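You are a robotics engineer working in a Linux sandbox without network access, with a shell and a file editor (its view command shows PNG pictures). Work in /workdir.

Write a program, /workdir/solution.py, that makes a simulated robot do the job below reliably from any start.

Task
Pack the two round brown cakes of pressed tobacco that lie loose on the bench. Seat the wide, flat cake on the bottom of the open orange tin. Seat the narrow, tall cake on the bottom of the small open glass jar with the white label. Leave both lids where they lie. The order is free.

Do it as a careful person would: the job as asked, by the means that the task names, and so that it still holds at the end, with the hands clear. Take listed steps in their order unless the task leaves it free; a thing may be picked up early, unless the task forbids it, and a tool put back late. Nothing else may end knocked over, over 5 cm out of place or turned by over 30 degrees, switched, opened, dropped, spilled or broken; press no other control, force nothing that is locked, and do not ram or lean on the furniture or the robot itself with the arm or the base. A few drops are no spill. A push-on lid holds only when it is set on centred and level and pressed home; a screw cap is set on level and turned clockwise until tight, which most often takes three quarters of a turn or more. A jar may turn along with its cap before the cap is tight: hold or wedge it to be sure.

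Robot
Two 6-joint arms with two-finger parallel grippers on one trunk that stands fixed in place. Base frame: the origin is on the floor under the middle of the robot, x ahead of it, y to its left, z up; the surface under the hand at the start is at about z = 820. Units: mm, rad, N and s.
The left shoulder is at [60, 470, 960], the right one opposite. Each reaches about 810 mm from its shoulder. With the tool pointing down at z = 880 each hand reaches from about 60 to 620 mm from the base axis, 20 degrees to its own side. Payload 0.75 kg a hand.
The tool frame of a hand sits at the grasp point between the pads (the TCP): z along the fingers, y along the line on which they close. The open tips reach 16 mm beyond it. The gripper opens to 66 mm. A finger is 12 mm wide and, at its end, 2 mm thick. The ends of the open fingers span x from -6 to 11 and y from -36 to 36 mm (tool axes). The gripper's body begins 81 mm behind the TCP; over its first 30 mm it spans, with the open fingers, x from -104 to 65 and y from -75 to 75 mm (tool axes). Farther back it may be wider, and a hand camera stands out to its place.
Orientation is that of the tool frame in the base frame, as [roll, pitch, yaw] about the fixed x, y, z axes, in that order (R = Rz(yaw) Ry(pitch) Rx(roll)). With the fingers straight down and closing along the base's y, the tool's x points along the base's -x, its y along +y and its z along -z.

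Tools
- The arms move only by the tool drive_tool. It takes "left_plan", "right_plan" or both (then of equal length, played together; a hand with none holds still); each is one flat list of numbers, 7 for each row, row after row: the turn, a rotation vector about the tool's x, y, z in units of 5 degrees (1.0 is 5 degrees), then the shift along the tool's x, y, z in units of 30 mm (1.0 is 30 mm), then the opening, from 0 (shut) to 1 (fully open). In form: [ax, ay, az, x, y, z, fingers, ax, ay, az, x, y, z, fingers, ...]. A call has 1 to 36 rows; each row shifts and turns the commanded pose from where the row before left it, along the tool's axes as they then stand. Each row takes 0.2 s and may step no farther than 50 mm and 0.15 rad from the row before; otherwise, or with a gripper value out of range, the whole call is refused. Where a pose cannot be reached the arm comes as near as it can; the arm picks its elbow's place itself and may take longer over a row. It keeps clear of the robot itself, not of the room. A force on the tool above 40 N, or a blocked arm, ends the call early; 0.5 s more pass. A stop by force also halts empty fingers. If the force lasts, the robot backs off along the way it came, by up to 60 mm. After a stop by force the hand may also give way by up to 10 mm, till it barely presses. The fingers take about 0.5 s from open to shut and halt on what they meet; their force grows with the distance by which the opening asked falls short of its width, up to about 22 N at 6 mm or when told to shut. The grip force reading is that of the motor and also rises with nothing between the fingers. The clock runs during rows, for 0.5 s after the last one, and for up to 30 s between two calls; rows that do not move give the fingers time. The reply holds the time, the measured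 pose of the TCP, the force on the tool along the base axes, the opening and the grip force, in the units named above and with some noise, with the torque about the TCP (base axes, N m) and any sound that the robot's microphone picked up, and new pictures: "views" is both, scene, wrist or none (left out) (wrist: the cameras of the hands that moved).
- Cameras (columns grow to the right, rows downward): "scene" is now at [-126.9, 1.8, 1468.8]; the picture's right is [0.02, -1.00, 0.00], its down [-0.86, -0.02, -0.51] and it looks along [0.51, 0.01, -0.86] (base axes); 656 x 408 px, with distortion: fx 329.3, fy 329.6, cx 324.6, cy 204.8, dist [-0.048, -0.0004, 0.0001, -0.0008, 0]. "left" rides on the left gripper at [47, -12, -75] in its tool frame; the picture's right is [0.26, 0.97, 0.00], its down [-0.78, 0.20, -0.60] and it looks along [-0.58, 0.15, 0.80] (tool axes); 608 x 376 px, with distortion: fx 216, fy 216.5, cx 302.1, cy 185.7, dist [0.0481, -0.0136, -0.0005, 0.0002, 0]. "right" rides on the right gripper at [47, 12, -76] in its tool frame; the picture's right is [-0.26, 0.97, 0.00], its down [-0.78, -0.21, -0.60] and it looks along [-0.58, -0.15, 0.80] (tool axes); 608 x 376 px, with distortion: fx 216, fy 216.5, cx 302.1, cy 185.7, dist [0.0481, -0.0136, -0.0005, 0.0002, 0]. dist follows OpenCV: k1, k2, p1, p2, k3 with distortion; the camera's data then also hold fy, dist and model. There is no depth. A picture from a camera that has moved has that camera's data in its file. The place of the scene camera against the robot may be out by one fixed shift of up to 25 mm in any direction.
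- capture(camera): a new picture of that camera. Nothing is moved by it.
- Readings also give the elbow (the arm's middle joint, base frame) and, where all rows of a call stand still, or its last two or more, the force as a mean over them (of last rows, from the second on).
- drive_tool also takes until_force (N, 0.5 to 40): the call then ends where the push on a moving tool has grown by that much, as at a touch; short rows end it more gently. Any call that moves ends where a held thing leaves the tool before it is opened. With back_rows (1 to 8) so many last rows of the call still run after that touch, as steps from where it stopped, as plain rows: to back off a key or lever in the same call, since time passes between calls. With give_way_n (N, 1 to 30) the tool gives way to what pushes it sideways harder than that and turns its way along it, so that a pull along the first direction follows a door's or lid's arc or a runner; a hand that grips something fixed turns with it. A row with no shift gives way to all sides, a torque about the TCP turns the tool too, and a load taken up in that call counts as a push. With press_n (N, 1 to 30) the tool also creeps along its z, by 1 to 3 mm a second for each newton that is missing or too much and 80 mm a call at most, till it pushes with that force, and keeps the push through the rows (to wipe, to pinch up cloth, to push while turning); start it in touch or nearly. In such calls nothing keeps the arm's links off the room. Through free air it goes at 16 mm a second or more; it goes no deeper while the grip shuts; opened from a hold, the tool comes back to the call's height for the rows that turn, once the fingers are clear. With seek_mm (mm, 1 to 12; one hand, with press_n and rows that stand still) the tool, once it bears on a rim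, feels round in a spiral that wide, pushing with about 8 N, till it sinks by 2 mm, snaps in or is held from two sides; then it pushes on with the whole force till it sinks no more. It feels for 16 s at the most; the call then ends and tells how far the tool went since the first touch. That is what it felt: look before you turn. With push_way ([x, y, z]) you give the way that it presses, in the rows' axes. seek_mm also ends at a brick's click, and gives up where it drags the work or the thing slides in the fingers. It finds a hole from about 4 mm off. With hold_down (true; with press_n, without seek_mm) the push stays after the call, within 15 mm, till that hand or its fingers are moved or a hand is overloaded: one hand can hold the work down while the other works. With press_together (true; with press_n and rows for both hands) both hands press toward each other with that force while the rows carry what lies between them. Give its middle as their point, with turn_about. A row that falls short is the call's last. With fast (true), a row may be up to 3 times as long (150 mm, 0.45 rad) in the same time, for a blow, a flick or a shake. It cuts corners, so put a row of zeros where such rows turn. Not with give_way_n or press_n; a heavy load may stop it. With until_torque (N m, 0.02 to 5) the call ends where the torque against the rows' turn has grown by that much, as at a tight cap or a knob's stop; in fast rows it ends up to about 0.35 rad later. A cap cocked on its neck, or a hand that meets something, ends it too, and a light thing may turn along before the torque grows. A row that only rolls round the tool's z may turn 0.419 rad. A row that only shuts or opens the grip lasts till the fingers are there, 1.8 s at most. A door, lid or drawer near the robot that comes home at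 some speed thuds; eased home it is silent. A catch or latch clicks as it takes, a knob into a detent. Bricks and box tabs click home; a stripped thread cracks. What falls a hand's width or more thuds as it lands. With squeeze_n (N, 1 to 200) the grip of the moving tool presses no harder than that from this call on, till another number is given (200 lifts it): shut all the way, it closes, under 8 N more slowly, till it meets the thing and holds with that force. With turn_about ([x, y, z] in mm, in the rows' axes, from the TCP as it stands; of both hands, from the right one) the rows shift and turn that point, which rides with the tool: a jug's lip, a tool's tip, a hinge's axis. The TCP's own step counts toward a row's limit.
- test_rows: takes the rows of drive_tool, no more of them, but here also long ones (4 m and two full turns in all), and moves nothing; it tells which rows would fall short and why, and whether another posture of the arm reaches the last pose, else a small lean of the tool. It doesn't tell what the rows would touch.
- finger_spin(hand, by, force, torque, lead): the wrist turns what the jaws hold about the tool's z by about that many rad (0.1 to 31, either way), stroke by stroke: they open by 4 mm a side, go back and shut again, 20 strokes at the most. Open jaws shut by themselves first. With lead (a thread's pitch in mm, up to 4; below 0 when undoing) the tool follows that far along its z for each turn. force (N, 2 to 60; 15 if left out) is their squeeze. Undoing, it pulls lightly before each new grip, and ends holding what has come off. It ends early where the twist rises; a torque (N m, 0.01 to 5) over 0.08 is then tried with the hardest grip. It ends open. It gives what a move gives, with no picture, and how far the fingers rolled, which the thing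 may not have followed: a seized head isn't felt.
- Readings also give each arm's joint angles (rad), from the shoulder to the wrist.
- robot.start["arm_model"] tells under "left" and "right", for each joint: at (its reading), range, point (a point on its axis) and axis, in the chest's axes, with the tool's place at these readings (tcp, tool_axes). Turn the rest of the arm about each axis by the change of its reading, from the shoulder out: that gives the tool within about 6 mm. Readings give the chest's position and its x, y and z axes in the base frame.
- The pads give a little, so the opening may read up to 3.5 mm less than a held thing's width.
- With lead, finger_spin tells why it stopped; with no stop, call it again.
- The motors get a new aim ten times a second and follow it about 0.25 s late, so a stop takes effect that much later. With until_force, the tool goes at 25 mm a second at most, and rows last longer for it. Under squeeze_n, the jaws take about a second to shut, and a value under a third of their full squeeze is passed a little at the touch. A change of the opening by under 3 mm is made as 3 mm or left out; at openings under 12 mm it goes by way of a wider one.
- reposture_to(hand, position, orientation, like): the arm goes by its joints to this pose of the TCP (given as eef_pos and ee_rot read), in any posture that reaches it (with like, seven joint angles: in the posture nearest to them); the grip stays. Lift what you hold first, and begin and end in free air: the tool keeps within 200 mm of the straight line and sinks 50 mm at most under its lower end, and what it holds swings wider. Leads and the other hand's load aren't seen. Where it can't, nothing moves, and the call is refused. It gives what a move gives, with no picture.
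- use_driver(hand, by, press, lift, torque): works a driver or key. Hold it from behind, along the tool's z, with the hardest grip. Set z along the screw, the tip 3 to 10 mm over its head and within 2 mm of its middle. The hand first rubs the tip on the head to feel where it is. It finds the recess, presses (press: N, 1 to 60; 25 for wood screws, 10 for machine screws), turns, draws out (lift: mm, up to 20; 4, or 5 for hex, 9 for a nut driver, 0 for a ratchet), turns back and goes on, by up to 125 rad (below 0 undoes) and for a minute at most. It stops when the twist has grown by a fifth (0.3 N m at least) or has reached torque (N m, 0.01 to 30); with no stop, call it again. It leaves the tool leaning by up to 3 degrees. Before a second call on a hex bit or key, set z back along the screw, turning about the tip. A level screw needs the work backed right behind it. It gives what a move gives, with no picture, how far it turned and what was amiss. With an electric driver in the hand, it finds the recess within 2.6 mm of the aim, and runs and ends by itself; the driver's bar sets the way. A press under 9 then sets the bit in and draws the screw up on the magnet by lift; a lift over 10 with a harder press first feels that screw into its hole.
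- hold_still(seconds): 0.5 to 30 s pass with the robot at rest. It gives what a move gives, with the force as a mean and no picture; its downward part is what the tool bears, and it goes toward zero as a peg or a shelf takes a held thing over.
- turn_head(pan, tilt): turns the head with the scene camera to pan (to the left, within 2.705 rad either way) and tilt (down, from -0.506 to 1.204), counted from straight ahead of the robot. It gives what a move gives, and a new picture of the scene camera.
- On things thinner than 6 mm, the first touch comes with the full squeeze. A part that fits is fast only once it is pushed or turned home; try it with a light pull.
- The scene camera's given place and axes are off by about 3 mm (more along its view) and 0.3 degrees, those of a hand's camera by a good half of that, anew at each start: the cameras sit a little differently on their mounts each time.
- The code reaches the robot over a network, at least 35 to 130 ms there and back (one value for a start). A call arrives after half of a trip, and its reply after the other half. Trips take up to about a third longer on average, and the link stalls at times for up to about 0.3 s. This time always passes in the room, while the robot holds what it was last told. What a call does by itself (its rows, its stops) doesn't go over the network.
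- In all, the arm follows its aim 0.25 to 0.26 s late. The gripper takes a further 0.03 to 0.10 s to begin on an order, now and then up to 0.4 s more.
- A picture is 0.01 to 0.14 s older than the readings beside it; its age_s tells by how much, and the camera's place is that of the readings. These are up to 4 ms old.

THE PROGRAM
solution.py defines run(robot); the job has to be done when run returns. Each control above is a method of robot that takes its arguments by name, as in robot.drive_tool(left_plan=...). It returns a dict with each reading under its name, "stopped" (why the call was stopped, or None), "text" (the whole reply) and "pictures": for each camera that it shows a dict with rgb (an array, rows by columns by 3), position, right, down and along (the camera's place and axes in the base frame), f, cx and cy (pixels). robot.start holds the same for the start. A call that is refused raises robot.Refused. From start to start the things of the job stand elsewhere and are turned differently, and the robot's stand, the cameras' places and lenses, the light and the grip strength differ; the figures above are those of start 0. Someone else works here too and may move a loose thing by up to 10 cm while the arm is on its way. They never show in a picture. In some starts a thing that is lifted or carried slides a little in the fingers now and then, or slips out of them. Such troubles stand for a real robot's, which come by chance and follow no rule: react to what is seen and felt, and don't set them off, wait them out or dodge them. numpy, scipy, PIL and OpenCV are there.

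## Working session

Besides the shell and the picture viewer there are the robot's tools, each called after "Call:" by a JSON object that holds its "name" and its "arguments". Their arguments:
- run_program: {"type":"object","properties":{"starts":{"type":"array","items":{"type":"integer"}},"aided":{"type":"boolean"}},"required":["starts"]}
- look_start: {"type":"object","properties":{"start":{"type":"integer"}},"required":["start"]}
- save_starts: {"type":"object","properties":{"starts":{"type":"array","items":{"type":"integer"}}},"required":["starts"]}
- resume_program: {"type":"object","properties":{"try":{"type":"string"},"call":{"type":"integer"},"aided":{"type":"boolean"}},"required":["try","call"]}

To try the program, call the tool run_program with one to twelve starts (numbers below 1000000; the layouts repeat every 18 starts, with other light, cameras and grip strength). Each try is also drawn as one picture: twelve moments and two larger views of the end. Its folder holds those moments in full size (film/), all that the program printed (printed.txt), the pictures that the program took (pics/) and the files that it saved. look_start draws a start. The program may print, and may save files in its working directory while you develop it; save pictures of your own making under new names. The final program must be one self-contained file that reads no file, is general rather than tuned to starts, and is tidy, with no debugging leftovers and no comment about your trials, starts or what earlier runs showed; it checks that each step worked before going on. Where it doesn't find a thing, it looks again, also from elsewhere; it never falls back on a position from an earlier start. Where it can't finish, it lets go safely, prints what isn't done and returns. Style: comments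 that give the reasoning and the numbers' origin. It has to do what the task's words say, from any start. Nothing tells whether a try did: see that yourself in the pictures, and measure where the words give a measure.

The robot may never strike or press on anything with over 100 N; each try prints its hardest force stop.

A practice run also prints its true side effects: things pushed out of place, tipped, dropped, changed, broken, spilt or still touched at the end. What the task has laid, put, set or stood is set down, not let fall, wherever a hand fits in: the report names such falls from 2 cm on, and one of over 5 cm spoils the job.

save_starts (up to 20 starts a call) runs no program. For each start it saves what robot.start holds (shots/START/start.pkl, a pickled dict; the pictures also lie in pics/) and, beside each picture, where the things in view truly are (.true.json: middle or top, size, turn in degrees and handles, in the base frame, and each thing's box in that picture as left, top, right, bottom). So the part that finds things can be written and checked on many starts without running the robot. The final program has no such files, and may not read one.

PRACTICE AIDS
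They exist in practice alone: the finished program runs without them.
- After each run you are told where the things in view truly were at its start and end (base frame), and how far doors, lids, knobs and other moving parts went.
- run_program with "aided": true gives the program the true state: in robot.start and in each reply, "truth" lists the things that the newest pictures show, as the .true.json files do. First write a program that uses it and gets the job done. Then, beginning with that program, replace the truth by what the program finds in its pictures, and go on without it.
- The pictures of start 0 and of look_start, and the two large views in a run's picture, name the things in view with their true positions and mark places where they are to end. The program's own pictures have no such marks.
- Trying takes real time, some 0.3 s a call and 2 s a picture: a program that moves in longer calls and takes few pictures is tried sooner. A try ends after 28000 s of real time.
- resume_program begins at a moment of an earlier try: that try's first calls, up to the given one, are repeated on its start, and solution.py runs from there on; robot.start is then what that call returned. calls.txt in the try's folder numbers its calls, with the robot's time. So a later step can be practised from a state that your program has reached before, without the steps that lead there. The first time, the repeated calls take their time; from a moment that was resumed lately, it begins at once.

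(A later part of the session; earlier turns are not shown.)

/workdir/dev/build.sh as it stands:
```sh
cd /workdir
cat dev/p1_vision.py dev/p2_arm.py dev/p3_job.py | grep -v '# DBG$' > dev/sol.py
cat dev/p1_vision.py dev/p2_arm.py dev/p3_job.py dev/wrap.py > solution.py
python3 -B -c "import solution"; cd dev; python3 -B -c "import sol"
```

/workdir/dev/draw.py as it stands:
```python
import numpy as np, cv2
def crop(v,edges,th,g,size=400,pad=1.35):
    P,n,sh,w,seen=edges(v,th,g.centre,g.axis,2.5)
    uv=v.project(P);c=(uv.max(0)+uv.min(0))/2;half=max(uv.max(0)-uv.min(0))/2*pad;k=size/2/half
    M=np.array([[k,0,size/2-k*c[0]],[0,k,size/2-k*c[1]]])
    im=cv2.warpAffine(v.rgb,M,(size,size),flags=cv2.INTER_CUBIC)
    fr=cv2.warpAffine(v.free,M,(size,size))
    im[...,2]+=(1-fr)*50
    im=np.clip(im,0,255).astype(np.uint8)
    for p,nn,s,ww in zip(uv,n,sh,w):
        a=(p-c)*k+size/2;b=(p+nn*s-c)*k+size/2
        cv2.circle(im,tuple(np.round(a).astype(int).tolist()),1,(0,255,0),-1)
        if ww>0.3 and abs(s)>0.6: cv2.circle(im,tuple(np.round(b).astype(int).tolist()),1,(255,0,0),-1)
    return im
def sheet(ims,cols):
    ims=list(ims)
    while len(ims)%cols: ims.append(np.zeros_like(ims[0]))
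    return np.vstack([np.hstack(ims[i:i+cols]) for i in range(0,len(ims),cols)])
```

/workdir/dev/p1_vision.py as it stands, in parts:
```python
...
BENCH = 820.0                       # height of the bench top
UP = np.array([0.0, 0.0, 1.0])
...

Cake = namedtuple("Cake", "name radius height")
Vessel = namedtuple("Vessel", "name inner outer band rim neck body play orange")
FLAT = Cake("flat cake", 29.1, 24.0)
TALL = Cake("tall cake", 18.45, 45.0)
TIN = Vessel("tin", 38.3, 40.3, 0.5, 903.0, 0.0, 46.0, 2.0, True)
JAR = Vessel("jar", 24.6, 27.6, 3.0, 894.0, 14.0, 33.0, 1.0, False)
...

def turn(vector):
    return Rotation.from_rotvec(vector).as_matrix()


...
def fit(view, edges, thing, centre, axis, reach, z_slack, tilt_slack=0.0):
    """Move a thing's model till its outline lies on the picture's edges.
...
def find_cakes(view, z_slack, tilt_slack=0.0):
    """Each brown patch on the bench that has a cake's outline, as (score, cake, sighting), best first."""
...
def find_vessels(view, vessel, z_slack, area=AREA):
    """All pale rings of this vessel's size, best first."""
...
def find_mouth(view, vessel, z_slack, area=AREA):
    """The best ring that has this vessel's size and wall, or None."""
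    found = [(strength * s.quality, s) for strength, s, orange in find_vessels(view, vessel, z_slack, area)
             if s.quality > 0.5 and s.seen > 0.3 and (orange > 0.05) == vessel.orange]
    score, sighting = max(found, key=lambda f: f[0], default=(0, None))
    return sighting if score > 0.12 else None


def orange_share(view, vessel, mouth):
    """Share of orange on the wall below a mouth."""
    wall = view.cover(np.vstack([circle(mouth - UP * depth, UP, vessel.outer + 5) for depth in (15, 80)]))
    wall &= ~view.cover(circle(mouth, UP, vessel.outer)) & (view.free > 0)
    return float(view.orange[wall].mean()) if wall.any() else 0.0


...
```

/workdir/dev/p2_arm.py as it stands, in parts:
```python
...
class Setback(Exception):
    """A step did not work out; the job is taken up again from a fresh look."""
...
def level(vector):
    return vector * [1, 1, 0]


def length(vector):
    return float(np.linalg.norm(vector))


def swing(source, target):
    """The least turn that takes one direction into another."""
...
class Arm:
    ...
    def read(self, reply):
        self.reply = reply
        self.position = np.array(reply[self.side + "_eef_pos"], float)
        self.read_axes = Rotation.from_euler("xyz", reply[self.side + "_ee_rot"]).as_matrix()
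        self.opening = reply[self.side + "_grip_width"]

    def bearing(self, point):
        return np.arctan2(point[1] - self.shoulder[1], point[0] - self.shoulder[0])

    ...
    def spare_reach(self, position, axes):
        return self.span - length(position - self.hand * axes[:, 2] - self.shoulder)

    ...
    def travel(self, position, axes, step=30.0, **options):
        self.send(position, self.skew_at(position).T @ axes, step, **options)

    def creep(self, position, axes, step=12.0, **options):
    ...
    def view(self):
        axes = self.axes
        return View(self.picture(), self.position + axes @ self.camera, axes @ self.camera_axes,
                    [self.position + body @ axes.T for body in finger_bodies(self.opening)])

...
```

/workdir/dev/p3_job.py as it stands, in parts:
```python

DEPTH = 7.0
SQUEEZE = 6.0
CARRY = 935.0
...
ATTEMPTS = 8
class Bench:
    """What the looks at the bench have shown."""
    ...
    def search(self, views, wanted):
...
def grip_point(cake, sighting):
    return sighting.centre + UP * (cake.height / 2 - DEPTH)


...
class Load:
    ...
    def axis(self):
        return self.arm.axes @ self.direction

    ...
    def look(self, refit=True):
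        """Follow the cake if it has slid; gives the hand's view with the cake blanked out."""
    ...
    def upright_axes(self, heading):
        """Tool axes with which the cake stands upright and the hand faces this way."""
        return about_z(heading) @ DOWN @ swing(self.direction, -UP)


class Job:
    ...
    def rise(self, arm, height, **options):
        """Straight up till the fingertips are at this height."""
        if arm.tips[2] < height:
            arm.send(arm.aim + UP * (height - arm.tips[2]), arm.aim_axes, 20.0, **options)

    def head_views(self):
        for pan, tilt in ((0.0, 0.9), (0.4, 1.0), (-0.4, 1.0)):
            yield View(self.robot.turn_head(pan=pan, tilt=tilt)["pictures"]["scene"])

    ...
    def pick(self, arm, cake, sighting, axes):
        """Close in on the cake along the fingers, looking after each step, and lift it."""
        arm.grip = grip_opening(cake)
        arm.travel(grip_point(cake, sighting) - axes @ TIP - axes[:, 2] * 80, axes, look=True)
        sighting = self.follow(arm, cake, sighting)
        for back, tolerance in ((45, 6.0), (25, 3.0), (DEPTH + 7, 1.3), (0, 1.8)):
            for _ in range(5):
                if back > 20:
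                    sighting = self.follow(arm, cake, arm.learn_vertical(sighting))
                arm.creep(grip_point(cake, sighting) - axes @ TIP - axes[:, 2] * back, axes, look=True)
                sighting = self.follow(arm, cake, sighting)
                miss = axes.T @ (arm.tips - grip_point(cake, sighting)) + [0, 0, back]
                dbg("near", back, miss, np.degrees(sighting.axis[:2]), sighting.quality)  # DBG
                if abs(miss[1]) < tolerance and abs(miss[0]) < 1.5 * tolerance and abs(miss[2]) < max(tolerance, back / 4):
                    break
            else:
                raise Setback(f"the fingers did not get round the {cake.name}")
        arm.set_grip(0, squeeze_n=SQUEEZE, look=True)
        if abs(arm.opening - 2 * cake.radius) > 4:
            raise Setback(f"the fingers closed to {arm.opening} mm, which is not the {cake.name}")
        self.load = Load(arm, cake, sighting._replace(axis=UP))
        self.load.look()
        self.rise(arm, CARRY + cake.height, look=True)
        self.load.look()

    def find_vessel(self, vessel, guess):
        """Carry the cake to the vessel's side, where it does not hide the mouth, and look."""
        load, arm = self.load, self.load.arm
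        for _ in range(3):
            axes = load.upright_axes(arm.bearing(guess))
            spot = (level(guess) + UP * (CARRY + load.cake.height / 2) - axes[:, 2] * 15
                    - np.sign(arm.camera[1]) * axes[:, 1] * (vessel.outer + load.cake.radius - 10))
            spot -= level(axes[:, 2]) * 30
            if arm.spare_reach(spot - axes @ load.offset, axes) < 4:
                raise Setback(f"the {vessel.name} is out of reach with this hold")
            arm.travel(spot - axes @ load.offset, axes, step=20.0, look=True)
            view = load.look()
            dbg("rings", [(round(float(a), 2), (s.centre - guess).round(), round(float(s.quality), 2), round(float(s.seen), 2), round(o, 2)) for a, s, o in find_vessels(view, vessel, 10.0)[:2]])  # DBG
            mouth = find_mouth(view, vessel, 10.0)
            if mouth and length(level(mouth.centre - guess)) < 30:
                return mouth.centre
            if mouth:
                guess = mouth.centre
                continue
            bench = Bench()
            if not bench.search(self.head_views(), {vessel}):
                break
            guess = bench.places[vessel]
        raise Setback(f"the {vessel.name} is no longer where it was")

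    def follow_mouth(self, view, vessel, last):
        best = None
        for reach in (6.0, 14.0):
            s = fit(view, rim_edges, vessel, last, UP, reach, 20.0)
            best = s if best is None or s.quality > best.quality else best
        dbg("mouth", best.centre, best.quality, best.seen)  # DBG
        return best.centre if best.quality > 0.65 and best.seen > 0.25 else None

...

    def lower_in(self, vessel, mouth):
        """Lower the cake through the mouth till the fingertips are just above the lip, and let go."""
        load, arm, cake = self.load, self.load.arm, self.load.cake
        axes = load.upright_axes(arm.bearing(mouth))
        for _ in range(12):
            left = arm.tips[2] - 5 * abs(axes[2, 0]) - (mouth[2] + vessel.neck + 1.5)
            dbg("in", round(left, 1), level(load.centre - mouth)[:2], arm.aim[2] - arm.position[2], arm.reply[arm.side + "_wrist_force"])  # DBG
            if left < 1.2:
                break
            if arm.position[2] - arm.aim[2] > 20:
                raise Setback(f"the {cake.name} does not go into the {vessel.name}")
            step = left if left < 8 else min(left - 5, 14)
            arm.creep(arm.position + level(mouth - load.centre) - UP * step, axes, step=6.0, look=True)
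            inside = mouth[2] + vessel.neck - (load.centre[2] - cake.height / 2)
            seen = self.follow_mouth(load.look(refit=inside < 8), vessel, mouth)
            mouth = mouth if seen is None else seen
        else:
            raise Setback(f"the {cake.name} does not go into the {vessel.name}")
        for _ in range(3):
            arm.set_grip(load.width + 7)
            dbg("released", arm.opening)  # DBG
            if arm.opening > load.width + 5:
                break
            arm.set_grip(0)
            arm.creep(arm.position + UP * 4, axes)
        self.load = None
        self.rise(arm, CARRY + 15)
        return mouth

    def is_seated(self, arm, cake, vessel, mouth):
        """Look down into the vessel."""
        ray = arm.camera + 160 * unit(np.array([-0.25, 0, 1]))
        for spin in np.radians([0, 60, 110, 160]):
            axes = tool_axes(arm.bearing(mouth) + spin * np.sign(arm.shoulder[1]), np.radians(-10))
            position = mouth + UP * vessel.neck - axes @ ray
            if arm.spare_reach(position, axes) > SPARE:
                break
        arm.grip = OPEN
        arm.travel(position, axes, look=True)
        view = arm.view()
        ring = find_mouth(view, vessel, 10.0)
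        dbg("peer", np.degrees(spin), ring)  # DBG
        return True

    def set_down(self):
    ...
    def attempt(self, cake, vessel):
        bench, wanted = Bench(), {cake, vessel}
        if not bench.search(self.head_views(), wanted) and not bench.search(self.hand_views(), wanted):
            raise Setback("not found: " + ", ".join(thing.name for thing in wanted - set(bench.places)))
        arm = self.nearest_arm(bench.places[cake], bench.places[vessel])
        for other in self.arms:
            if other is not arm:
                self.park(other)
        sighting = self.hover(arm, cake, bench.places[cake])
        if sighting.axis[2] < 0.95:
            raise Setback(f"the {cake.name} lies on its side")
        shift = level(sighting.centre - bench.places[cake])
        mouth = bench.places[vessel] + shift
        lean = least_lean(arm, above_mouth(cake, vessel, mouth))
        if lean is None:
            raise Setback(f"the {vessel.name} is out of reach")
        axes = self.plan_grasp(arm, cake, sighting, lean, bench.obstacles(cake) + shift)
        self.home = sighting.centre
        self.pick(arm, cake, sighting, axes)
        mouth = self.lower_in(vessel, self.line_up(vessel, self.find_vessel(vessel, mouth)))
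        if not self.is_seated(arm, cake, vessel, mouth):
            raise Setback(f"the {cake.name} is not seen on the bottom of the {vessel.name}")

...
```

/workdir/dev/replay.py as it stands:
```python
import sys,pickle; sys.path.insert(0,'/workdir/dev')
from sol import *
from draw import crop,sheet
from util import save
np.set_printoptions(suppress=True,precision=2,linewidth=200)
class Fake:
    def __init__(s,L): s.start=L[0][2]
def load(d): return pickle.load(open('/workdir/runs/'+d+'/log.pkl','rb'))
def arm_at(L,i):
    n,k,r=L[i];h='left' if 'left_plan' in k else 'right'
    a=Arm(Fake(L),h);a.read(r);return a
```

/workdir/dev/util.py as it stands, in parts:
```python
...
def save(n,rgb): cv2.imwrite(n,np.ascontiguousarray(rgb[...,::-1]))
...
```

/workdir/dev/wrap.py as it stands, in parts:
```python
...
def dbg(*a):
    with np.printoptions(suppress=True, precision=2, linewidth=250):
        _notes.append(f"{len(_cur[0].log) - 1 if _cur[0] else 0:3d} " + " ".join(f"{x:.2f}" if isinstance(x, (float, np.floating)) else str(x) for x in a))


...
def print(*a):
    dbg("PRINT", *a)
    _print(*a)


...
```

```bash
cd /workdir && cut -c1-260 runs/006_start3/notes.txt | head -60; echo; cut -c1-220 runs/006_start0/notes.txt | head -14;  echo; cut -c1-220 runs/006_start12/notes.txt | head -12
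```

```text
  3 survey {'jar': [337.0, 181.0, 892.0], 'tin': [247.0, -24.0, 900.0], 'flat cake': [261.0, -199.0, 832.0], 'tall cake': [254.0, 155.0, 842.0]}
  4 tips [ 2.22 -2.65  2.05] 0.90
  4 hover [(0.93, 'flat cake', array([30.63, -6.72, -1.99]), array([-0.06,  0.03,  1.  ]))]
  4 grasp 25 lean 0.00 spin -0.00
  6 lost Sighting(centre=array([ 282.61, -200.2 ,  828.66]), axis=array([ 0., -0.,  1.]), quality=np.float64(0.0), seen=np.float64(1.0))
  6 PRINT the flat cake is no longer where it was
  9 survey {'jar': [337.0, 181.0, 892.0], 'tin': [247.0, -24.0, 900.0], 'flat cake': [286.0, -123.0, 832.0], 'tall cake': [254.0, 155.0, 842.0]}
 10 hover [(0.93, 'flat cake', array([22.18,  0.52, -3.07]), array([-0.03, -0.02,  1.  ]))]
 10 grasp 23 lean 0.00 spin 30.00
 12 near 45 [ 1.79 -0.47 -2.01] [-0.4  -1.67] 0.98
 13 near 25 [ 0.64  1.27 -0.28] [-0.25  0.12] 0.93
 14 near 14.00 [1.04 0.25 0.73] [-0.19  0.63] 0.86
 15 near 0 [ 1.04 -0.17 -0.2 ] [0.11 0.39] 0.88
 16 held [ 2.2   0.66 20.92] [-0.72 -0.47] 0.86 57.10
 17 held [ 1.39  0.48 22.87] [1.19 7.55] 0.78 56.70
 18 held [ 1.51  0.31 23.45] [-1.25 -1.26] 0.82 56.70
 18 rings [(0.35, array([-0.,  0., -0.]), 0.49, 0.57, 0.16), (0.23, array([251., 196.,   1.]), 0.27, 1.0, 0.0)]
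 19 survey {'jar': [337.0, 181.0, 892.0], 'tin': [247.0, -24.0, 900.0], 'tall cake': [254.0, 155.0, 842.0]}
 20 held [ 1.66  0.45 23.77] [-2.68 -2.84] 0.86 56.70
 20 rings [(0.24, array([261., 193.,   2.]), 0.3, 1.0, 0.0), (0.23, array([317., 554.,  -4.]), 0.39, 1.0, 0.05)]
 21 survey {'jar': [337.0, 181.0, 892.0], 'tin': [247.0, -24.0, 900.0], 'tall cake': [254.0, 155.0, 842.0]}
 22 held [ 1.65  0.38 23.8 ] [-0.02  0.18] 0.82 56.70
 22 rings [(0.24, array([321., 556.,  -2.]), 0.4, 1.0, 0.05), (0.24, array([266., 199.,   2.]), 0.28, 1.0, 0.0)]
 23 survey {'jar': [337.0, 181.0, 893.0], 'tin': [247.0, -24.0, 900.0], 'tall cake': [254.0, 155.0, 842.0]}
 23 PRINT the tin is no longer where it was
 23 set down
 24 PRINT right arm stopped: stopped in row 5 (right hand): the held thing left the tool; the commanded pose is now the measured one
 24 PRINT Not done: the flat cake is not seated in the tin.
 28 survey {'jar': [337.0, 181.0, 892.0], 'tin': [247.0, -24.0, 900.0], 'flat cake': [292.0, -101.0, 832.0], 'tall cake': [254.0, 155.0, 842.0]}
 29 tips [-1.99 -1.95 -2.17] 0.90
 29 hover [(0.92, 'tall cake', array([24.27, 12.58,  1.91]), array([-0.03, -0.02,  1.  ]))]
 29 grasp 25 lean 0.00 spin 45.00
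 31 near 45 [-1.33  0.84 -0.71] [0.2  0.15] 1.00
 32 near 25 [-0.61 -0.26  0.24] [-0.25 -0.15] 1.00
 33 near 14.00 [ 0.25 -0.29 -0.37] [-0.1  -0.09] 1.00
 34 near 0 [ 0.09 -0.67  0.63] [-0.32 -0.07] 1.00
 35 held [ 1.91 -0.46 28.67] [-0.59 -0.06] 0.99 36.70
 36 held [ 1.9  -0.47 28.59] [ 0.19 -2.29] 1.00 36.70
 37 held [ 1.79 -0.35 28.72] [0.05 0.71] 1.00 36.70
 37 rings [(0.64, array([-0., -1.,  5.]), 1.0, 0.77, 0.0), (0.32, array([ 97., 163.,  -5.]), 0.38, 1.0, 0.07)]
 38 held [ 1.86 -0.46 28.61] [-0.84  0.65] 0.99 36.70
 38 mouth [356.68 188.73 894.99] 1.00 0.55
 38 above 24 [ 0.8  -1.48  7.1 ]
 39 held [ 2.1  -0.34 32.04] [-0.86  0.17] 1.00 36.70
 39 mouth [356.48 188.88 894.92] 0.92 0.54
 39 above 13 [ 0.06 -0.56 -3.85]
 40 held [ 2.02 -0.33 32.14] [-0.56 -0.18] 0.99 36.70
 40 mouth [356.52 188.89 895.14] 0.90 0.53
 40 above 5 [-0.22 -0.04  0.14]
 40 in 42.30 [-0.22 -0.04] -5.03 [1.3, -2.3, 5.7]
 41 mouth [356.47 188.89 895.1 ] 0.92 0.52
 41 in 28.20 [0.63 0.06] -4.93 [1.2, -1.4, 5.8]
 42 mouth [356.51 188.88 895.4 ] 0.92 0.52
 42 in 13.60 [0.63 0.09] -4.63 [2.4, -2.1, 6.0]
 43 mouth [356.49 188.92 894.7 ] 0.94 0.49
 43 in 5.90 [0.21 0.43] -4.80 [2.2, -1.8, 6.2]
 44 mouth [356.3  189.01 895.18] 0.97 0.35
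 44 in -0.50 [0.89 0.84] -4.79 [2.5, -0.6, 5.1]
 45 released 43.70
 47 peer 0.00 Sighting(centre=array([356.99, 188.91, 896.07]), axis=array([0., 0., 1.]), quality=np.float64(0.96875), seen=np.float64(1.0))

  3 survey {'tin': [376.0, -169.0, 902.0], 'jar': [357.0, 150.0, 894.0], 'flat cake': [334.0, -297.0, 832.0], 'tall cake': [241.0, 186.0, 841.0]}
  4 tips [ 1.01  0.18 -1.61] 0.91
  4 hover [(0.92, 'flat cake', array([ 8.08, 18.48,  2.97]), array([-0.06, -0.06,  1.  ]))]
  4 grasp 25 lean 0.00 spin 0.00
  6 near 45 [ 3.15  1.96 -1.4 ] [-0.74 -0.21] 1.00
  7 lost Sighting(centre=array([ 336.65, -285.34,  832.17]), axis=array([-0.,  0.,  1.]), quality=np.float64(0.0), seen=np.float64(1.0))
  7 PRINT the flat cake is no longer where it was
 10 survey {'tin': [376.0, -169.0, 902.0], 'jar': [357.0, 150.0, 894.0], 'flat cake': [379.0, -338.0, 832.0], 'tall cake': [241.0, 186.0, 842.0]}
 11 hover [(0.91, 'flat cake', array([-5.44, 10.5 ,  2.15]), array([ 0.03, -0.03,  1.  ]))]
 11 grasp 25 lean 0.00 spin 0.00
 13 near 45 [ 2.18 -1.04 -1.5 ] [-1.36  0.93] 0.98
 14 near 25 [ 1.8   2.83 -0.65] [ 3.32 -0.12] 0.97
 15 near 14.00 [0.93 1.19 0.93] [4.2  0.31] 0.96
 16 near 0 [ 1.05  0.17 -0.76] [3.69 0.55] 0.88

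  3 survey {'jar': [356.0, 59.0, 893.0], 'tin': [396.0, -63.0, 903.0], 'flat cake': [416.0, -207.0, 831.0], 'tall cake': [387.0, 250.0, 842.0]}
  4 tips [ 1.37 -0.65  1.01] 0.75
  4 hover [(0.94, 'flat cake', array([ 4.56, -7.36,  2.27]), array([ 0.02, -0.02,  1.  ]))]
  4 grasp 25 lean 0.00 spin -60.00
  6 lost Sighting(centre=array([ 423.84, -215.47,  834.6 ]), axis=array([-0.,  0.,  1.]), quality=np.float64(0.0), seen=np.float64(1.0))
  6 PRINT the flat cake is no longer where it was
  9 survey {'jar': [356.0, 59.0, 893.0], 'tin': [396.0, -64.0, 903.0], 'flat cake': [363.0, -250.0, 831.0], 'tall cake': [387.0, 250.0, 842.0]}
 10 hover [(0.94, 'flat cake', array([ 4.65, -7.88,  3.16]), array([ 0.01, -0.02,  1.  ]))]
 10 grasp 25 lean 0.00 spin 0.00
 12 near 45 [-0.88 -1.31  0.04] [-1.7   0.78] 0.97
 13 near 25 [-0.46  2.5  -0.56] [0.68 0.03] 0.92
 14 near 14.00 [-0.35  1.37 -0.05] [ 0.88 -0.  ] 0.91
```

```bash
cd /workdir && grep -v " near\| mouth" runs/006_start16/notes.txt | cut -c1-200
```

```text
  3 survey {'tin': [418.0, 36.0, 904.0], 'jar': [319.0, 242.0, 894.0], 'flat cake': [454.0, -142.0, 832.0], 'tall cake': [303.0, 405.0, 842.0]}
  4 tips [ 1.58  0.55 -4.01] 0.90
  4 hover [(0.86, 'flat cake', array([-6.65, -5.07, -0.73]), array([-0.03, -0.01,  1.  ]))]
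  4 grasp 25 lean 15.00 spin -15.00
 13 held [ 4.27  0.27 20.94] [1.41 0.25] 0.92 57.40
 14 held [ 4.25  0.3  20.82] [2.8 2. ] 0.92 57.40
 15 held [ 4.24  0.26 21.06] [0.6  0.24] 0.85 57.40
 15 rings [(0.19, array([-10.,   8.,  -2.]), 0.74, 0.4, 0.31), (0.18, array([ 148., -134.,   -2.]), 0.25, 1.0, 0.0)]
 16 held [ 4.05  0.31 23.03] [0.77 2.58] 0.86 57.00
 16 above 24 [-3.51  0.51 -0.69]
 17 held [ 4.05  0.27 23.06] [0.82 2.98] 0.86 57.00
 17 above 13 [-0.87 -1.93 -4.87]
 18 held [ 4.02  0.18 23.06] [1.39 2.22] 0.81 57.00
 18 above 5 [0.33 0.45 0.33]
 18 in 21.70 [0.33 0.45] -5.22 [-10.9, -14.3, -1.4]
 19 held [ 4.09  0.45 22.94] [0.25 2.2 ] 0.84 57.00
 19 in 11.30 [1.99 2.21] -9.12 [4.9, 6.8, 5.6]
 20 in 1.90 [ 0.21 -2.01] -6.26 [5.9, 9.0, 5.8]
 21 in 0.20 [-0.37 -0.18] -6.41 [5.9, 9.7, 5.2]
 22 released 63.90
 24 peer 160.00 None
 26 survey {'tin': [417.0, 35.0, 905.0], 'jar': [319.0, 242.0, 894.0], 'tall cake': [303.0, 404.0, 842.0]}
 27 tips [ 3.14 -0.83 -1.55] 0.96
 27 hover [(0.92, 'tall cake', array([-21.61, -14.81,   2.49]), array([0.03, 0.05, 1.  ]))]
 27 grasp 25 lean 0.00 spin 0.00
 33 held [ 2.9  -0.2  30.32] [-1.33 -0.47] 0.97 36.90
 34 PRINT left arm stopped: stopped in row 6 (left hand): the held thing left the tool; the commanded pose is now the measured one
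 38 survey {'tin': [417.0, 35.0, 905.0], 'jar': [319.0, 242.0, 894.0], 'tall cake': [305.0, 416.0, 842.0]}
 39 hover [(0.92, 'tall cake', array([-17.38,  -8.65,   1.46]), array([0.01, 0.01, 1.  ]))]
 39 grasp 25 lean 0.00 spin 0.00
 45 held [ 2.8  -0.17 29.66] [-1.12 -0.85] 0.99 36.90
 46 PRINT left arm stopped: stopped in row 8 (left hand): the held thing left the tool; the commanded pose is now the measured one
 49 survey {'tin': [417.0, 35.0, 905.0], 'jar': [319.0, 242.0, 894.0], 'tall cake': [293.0, 397.0, 842.0]}
 50 hover [(0.91, 'tall cake', array([-18.17,  -7.22,   2.16]), array([0.01, 0.  , 1.  ]))]
 50 grasp 25 lean 0.00 spin -0.00
 56 held [ 2.04 -0.02 30.73] [ 0.43 -0.35] 1.00 36.90
 57 held [ 2.55 -0.19 30.14] [ 0.19 -0.91] 0.97 36.90
 58 held [ 2.71 -0.26 32.48] [-1.55 -0.16] 0.99 36.90
 58 rings [(0.67, array([-1.,  4.,  3.]), 1.0, 0.71, 0.0), (0.3, array([205., 191.,  -4.]), 0.46, 1.0, 0.11)]
 59 held [ 2.66 -0.22 32.6 ] [-1.65  0.28] 1.00 36.90
 59 above 24 [ 2.5  -0.76  1.83]
 60 held [ 2.61 -0.22 32.68] [-1.92  0.32] 1.00 36.90
 60 above 13 [-0.12 -1.26  1.86]
 61 held [ 2.62 -0.25 32.64] [-1.27  0.16] 0.99 36.90
 61 above 5 [0.58 0.65 0.57]
 61 in 43.20 [0.58 0.65] -2.96 [0.6, -1.2, 6.2]
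 62 in 29.60 [-0.15 -0.12] -3.06 [1.2, -0.1, 6.0]
 63 in 14.30 [-0.27 -0.56] -2.66 [0.2, -0.1, 6.2]
 64 in 4.70 [ 0.   -0.15] -2.38 [-1.5, 0.3, 5.0]
 65 in 0.50 [ 0.33 -0.32] -2.74 [0.9, -0.7, 6.1]
 66 released 43.70
 68 peer 0.00 Sighting(centre=array([301.11, 237.81, 896.68]), axis=array([ 0., -0.,  1.]), quality=np.float64(0.9895833333333334), seen=np.float64(1.0))
```

```bash
cd /workdir && cat > dev/pics.py <<'E'
import sys,pickle,numpy as np,cv2
sys.path.insert(0,'/workdir/dev')
from draw import sheet
ims=[]
for arg in sys.argv[1:]:
    d,idx=arg.split(':')
    L=pickle.load(open('/workdir/runs/'+d+'/log.pkl','rb'))
    for i in map(int,idx.split(',')):
        for c,p in L[i][2].get('pictures',{}).items():
            im=cv2.resize(p['rgb'],(608,376)).copy()
            cv2.putText(im,f'{d} {i} {c}',(5,368),0,.5,(0,255,0),1);ims.append(im)
cv2.imwrite('/tmp/b.png',sheet(ims,2)[...,::-1])
E
python3 dev/pics.py 006_start3:18,20 006_start16:15,24,68 006_start3:47; grep peer runs/006_*/notes.txt | cut -c1-200
```

```text
runs/006_start0/notes.txt: 27 peer 0.00 None
runs/006_start0/notes.txt: 48 peer 0.00 Sighting(centre=array([365.58, 164.06, 897.43]), axis=array([0., 0., 1.]), quality=np.float64(0.9791666666666666), seen=np.float64(1.0))
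runs/006_start12/notes.txt: 27 peer 110.00 None
runs/006_start12/notes.txt: 49 peer 110.00 Sighting(centre=array([372.39,  52.23, 894.64]), axis=array([0., 0., 1.]), quality=np.float64(1.0), seen=np.float64(1.0))
runs/006_start16/notes.txt: 24 peer 160.00 None
runs/006_start16/notes.txt: 68 peer 0.00 Sighting(centre=array([301.11, 237.81, 896.68]), axis=array([ 0., -0.,  1.]), quality=np.float64(0.9895833333333334), seen=np.float64(1.0))
runs/006_start3/notes.txt: 47 peer 0.00 Sighting(centre=array([356.99, 188.91, 896.07]), axis=array([0., 0., 1.]), quality=np.float64(0.96875), seen=np.float64(1.0))
```

View /tmp/b.png

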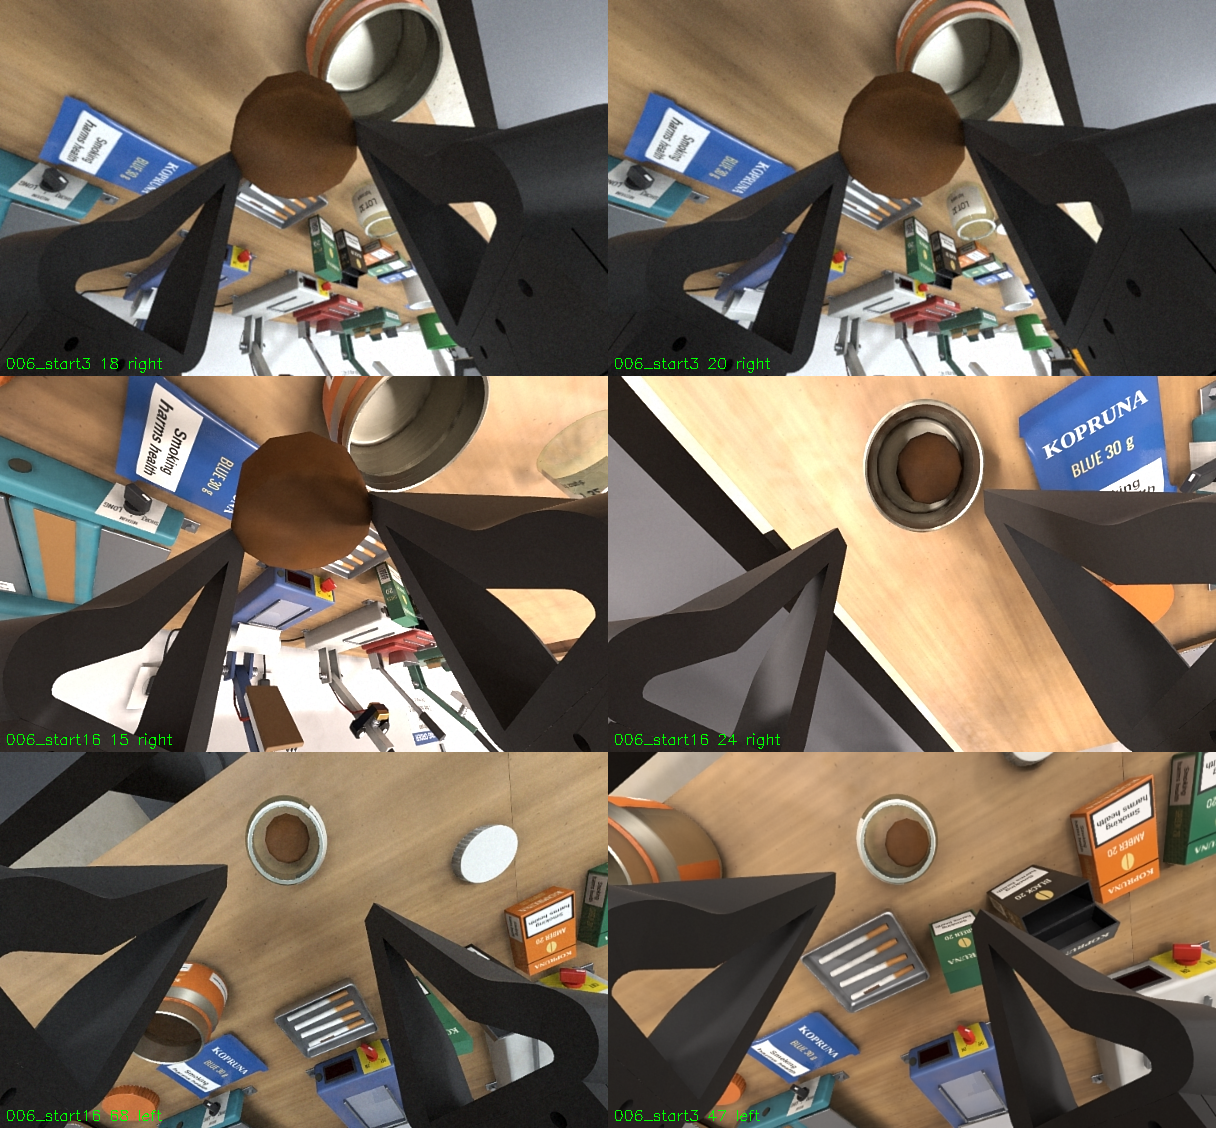

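```bash
cd /workdir && cat > /tmp/t.py <<'E'
import sys; sys.path.insert(0,'/workdir/dev')
from replay import *
ims=[]
for d,i,c,ves in (('006_start0',27,FLAT,TIN),('006_start12',27,FLAT,TIN),('006_start16',24,FLAT,TIN),('006_start0',48,TALL,JAR),('006_start12',49,TALL,JAR),('006_start16',68,TALL,JAR),('006_start3',47,TALL,JAR)):
    L=load(d);a=arm_at(L,i);v=a.view()
    r=find_vessels(v,ves,10)
    print(d,[(round(float(x),2),s.centre,round(s.quality,2)) for x,s,o in r[:2]])
    f=find_cakes(v,20,0.1)
    print('   ',[(round(float(x),2),k.name,s.centre-r[0][1].centre,s.axis,round(s.quality,2)) for x,k,s in f[:2]])
    ims.append(crop(v,rim_edges,ves,r[0][1],300))
    v.rgb=np.repeat(v.brown[...,None]*255,3,2);ims.append(crop(v,rim_edges,ves,r[0][1],300))
save('/tmp/b.png',sheet(ims,4))
E
python3 /tmp/t.py; grep mouth runs/006_start16/notes.txt | head -7;grep mouth runs/006_start0/notes.txt | head -7;  grep mouth runs/006_start12/notes.txt | head -7
```

```text
006_start0 [(0.45, array([ 382.24, -151.81,  904.49]), np.float64(0.98)), (0.23, array([ 501.92, -120.59,  895.33]), np.float64(0.28))]
    [(0.49, 'flat cake', array([ -4.11,  -8.9 , -59.89]), array([ 0.06, -0.08,  1.  ]), np.float64(0.62))]
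006_start12 [(0.4, array([405.11, -72.98, 905.95]), np.float64(0.68)), (0.18, array([393.24, -74.67, 896.15]), np.float64(0.14))]
    [(0.9, 'flat cake', array([  0.01,   3.11, -65.37]), array([ 0.01, -0.  ,  1.  ]), np.float64(1.0))]
006_start16 [(0.33, array([407.44,  34.13, 906.61]), np.float64(0.81)), (0.15, array([405.24,  23.24, 900.18]), np.float64(0.11))]
    [(0.78, 'flat cake', array([  9.04,  -3.88, -65.71]), array([-0.01,  0.  ,  1.  ]), np.float64(0.85))]
006_start0 [(0.98, array([365.62, 158.5 , 897.34]), np.float64(0.97)), (0.36, array([563.65, 325.93, 894.32]), np.float64(0.38))]
    [(0.82, 'tall cake', array([  0.06,  -0.66, -49.33]), array([-0.  ,  0.02,  1.  ]), np.float64(0.95))]
006_start12 [(0.94, array([374.79,  53.18, 893.59]), np.float64(1.0)), (0.29, array([480.48, 262.52, 888.56]), np.float64(0.33))]
    [(0.75, 'tall cake', array([ -3.78,   9.44, -49.64]), array([-0.02, -0.02,  1.  ]), np.float64(0.81))]
006_start16 [(0.92, array([294.77, 236.03, 899.61]), np.float64(0.98)), (0.27, array([490.05, 172.42, 893.24]), np.float64(0.42))]
    [(0.87, 'tall cake', array([ -3.1 ,   1.48, -48.07]), array([ 0.  , -0.01,  1.  ]), np.float64(0.98))]
006_start3 [(0.94, array([358.77, 188.79, 897.72]), np.float64(0.98)), (0.3, array([454.81,  84.81, 892.01]), np.float64(0.41))]
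    [(0.74, 'tall cake', array([  5.01,   7.29, -48.3 ]), array([ 0.01, -0.03,  1.  ]), np.float64(0.83))]
 16 mouth [400.84  33.6  903.81] 0.85 0.48
 17 mouth [401.34  33.1  906.24] 0.87 0.49
 18 mouth [401.57  33.17 906.06] 0.87 0.54
 19 mouth [402.08  33.34 906.36] 0.86 0.53
 20 mouth [402.42  33.83 906.61] 0.87 0.47
 21 mouth [402.51  33.69 906.61] 0.86 0.46
 59 mouth [301.39 238.58 896.68] 0.96 0.54
 20 mouth [ 380.15 -156.53  907.26] 0.98 0.46
 21 mouth [ 380.73 -156.42  907.63] 0.93 0.47
 22 mouth [ 381.45 -155.79  907.6 ] 0.98 0.45
 23 mouth [ 382.47 -154.97  907.92] 0.98 0.46
 24 mouth [ 382.82 -154.81  907.61] 0.63 0.76
 39 mouth [360.34 164.33 897.42] 0.96 0.56
 40 mouth [360.36 164.88 897.47] 1.00 0.53
 20 mouth [406.82 -77.64 905.45] 0.71 0.50
 21 mouth [407.79 -77.93 908.3 ] 0.86 0.44
 22 mouth [407.66 -77.99 907.93] 0.82 0.46
 23 mouth [407.96 -77.9  907.4 ] 0.89 0.48
 24 mouth [408.17 -77.73 908.18] 0.66 0.60
 40 mouth [372.6   54.5  897.14] 1.00 0.53
 41 mouth [373.05  54.36 896.37] 1.00 0.51
```

View /tmp/b.png

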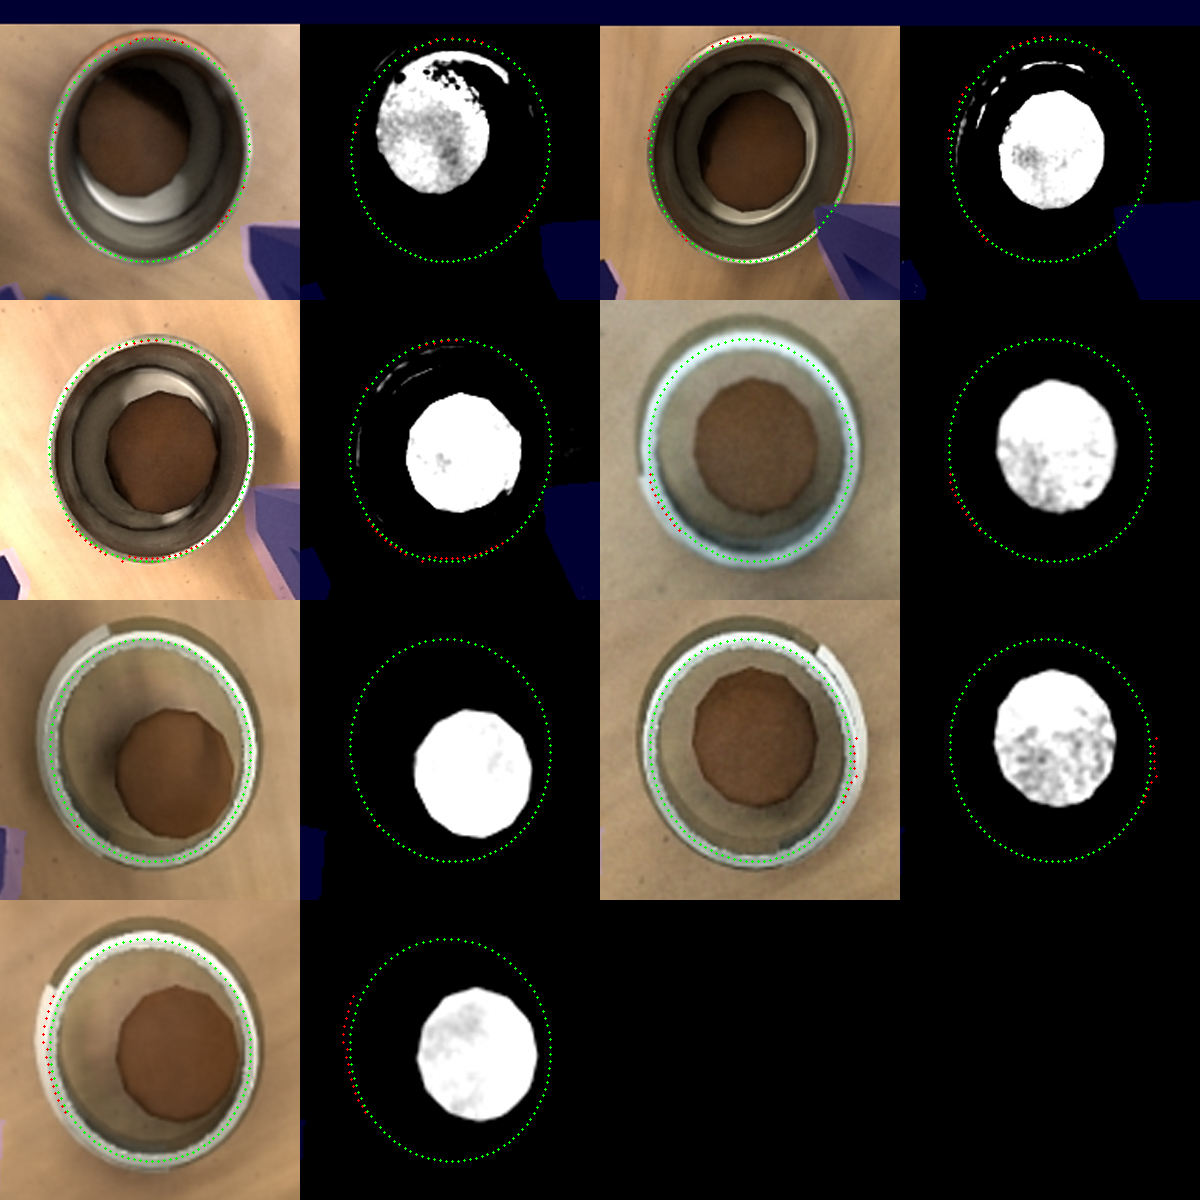

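```bash
cd /workdir && python3 - <<'E'
s=open('dev/p3_job.py').read()
a=s.index('    def find_vessel(');b=s.index('    def lower_in(')
s=s[:a]+'''    def pose_over(self, vessel, mouth, gap):
        """Hand pose with the cake's bottom so far over the lip, drawn back along the fingers."""
        load, arm = self.load, self.load.arm
        axes = load.upright_axes(arm.bearing(mouth))
        centre = mouth + UP * (vessel.neck + 5 + load.cake.height / 2) + axes[:, 2] * (gap - 5) / axes[2, 2]
        position = centre - axes @ load.offset
        if arm.spare_reach(position, axes) < 4:
            raise Setback(f"the {vessel.name} is out of reach with this hold")
        return position, axes

    def line_up(self, vessel, mouth):
        """Bring the cake's bottom to just above the middle of the mouth; None if that is not there."""
        load, arm = self.load, self.load.arm
        self.rise(arm, CARRY + load.cake.height)
        arm.travel(*self.pose_over(vessel, mouth, CARRY - mouth[2] - vessel.neck), step=20.0, look=True)
        mouth = follow_mouth(load.look(), vessel, mouth)
        if mouth is None:
            return None
        for gap, tolerance in ((15, 2.5), (5, vessel.play)):
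            for _ in range(6):
                arm.creep(*self.pose_over(vessel, mouth, gap), look=True)
                mouth = follow_mouth(load.look(), vessel, mouth)
                if mouth is None:
                    return None
                position, axes = self.pose_over(vessel, mouth, gap)
                miss = load.centre - position - axes @ load.offset
                dbg("above", gap, miss)  # DBG
                if length(level(miss)) < tolerance and miss[2] < gap / 2 + 3:
                    break
            else:
                raise Setback(f"the {load.cake.name} did not line up with the {vessel.name}")
        return mouth

    def carry_to(self, vessel, guess, shift):
        for _ in range(3):
            mouth = self.line_up(vessel, guess)
            if mouth is not None:
                return mouth
            print(f"the {vessel.name} is no longer where it was")
            bench = Bench()
            if not bench.search(self.head_views(), {vessel}):
                break
            guess = bench.places[vessel] + shift
        raise Setback(f"the {vessel.name} was not found under the {self.load.cake.name}")

'''+s[b:]
s=s.replace("seen = self.follow_mouth(load.look(refit=inside < 8), vessel, mouth)\n            mouth = mouth if seen is None else seen",
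"seen = follow_mouth(load.look(refit=inside < 8), vessel, mouth)\n            mouth = seen if seen is not None and length(seen - mouth) < 4 else mouth")
s=s.replace("self.line_up(vessel, self.find_vessel(vessel, mouth))","self.carry_to(vessel, mouth, shift)")
s=s.replace('''        ring = find_mouth(view, vessel, 10.0)
        dbg("peer", np.degrees(spin), ring)  # DBG
        return True
''','''        ring = follow_mouth(view, vessel, mouth)
        seat = (mouth if ring is None else ring) - UP * (vessel.rim - BENCH - 4 - cake.height / 2)
        found = find_cakes(view, 20.0, 0.1)
        dbg("peer", np.degrees(spin), [(round(float(o), 2), c.name, s.centre - seat, s.axis) for o, c, s in found[:2]])  # DBG
        return any(kind is cake and score > 0.3 and length(level(s.centre - seat)) < vessel.body - cake.radius + 10
                   and abs(s.centre[2] - seat[2]) < 15 and s.axis[2] > 0.9 for score, kind, s in found)
''')
s=s.replace("for _ in range(3):\n            try:","for _ in range(ATTEMPTS):\n            try:")
s=s.replace("DEPTH = 7.0\n","").replace("cake.height / 2 - DEPTH","cake.height / 2 - cake.depth").replace("((45, 6.0), (25, 3.0), (DEPTH + 7, 1.3), (0, 1.8))","((cake.depth + 38, 6.0), (cake.depth + 18, 3.0), (cake.depth + 6, 1.3), (0, 1.8))").replace("if back > 20:","if back > cake.depth + 10:")
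open('dev/p3_job.py','w').write(s)
s=open('dev/p1_vision.py').read()
s=s.replace('"name radius height")','"name radius height depth")').replace('29.1, 24.0)','29.1, 24.0, 11.0)').replace('18.45, 45.0)','18.45, 45.0, 14.0)')
s=s.replace('''def orange_share(''','''def follow_mouth(view, vessel, last):
    """The mouth's middle, if its ring or the near half of it lies within 35 mm of this place."""
    best = fit(view, rim_edges, vessel, last, UP, 8.0, 20.0)
    if best.quality < 0.8 or best.seen < 0.3:
        around = (last[0] - 90, last[0] + 90, last[1] - 90, last[1] + 90)
        others = [s for _, s, _ in find_vessels(view, vessel, 10.0, around)]
        best = max([best] + others, key=lambda s: s.quality * min(s.seen, 0.4))
        best = fit(view, rim_edges, vessel, best.centre, UP, 3.0, 20.0)
    dbg("mouth", best.centre, best.centre - last, best.quality, best.seen)  # DBG
    good = best.quality > 0.55 and best.seen > 0.25 and length(best.centre - last) < 35
    return best.centre if good else None


def orange_share(''')
s=s.replace('''def turn(vector):''','''def length(vector):
    return float(np.linalg.norm(vector))


def turn(vector):''')
open('dev/p1_vision.py','w').write(s)
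s=open('dev/p2_arm.py').read()
s=s.replace('''def length(vector):
    return float(np.linalg.norm(vector))


''','')
open('dev/p2_arm.py','w').write(s)
E
sh dev/build.sh
```

```text
(no output)
```

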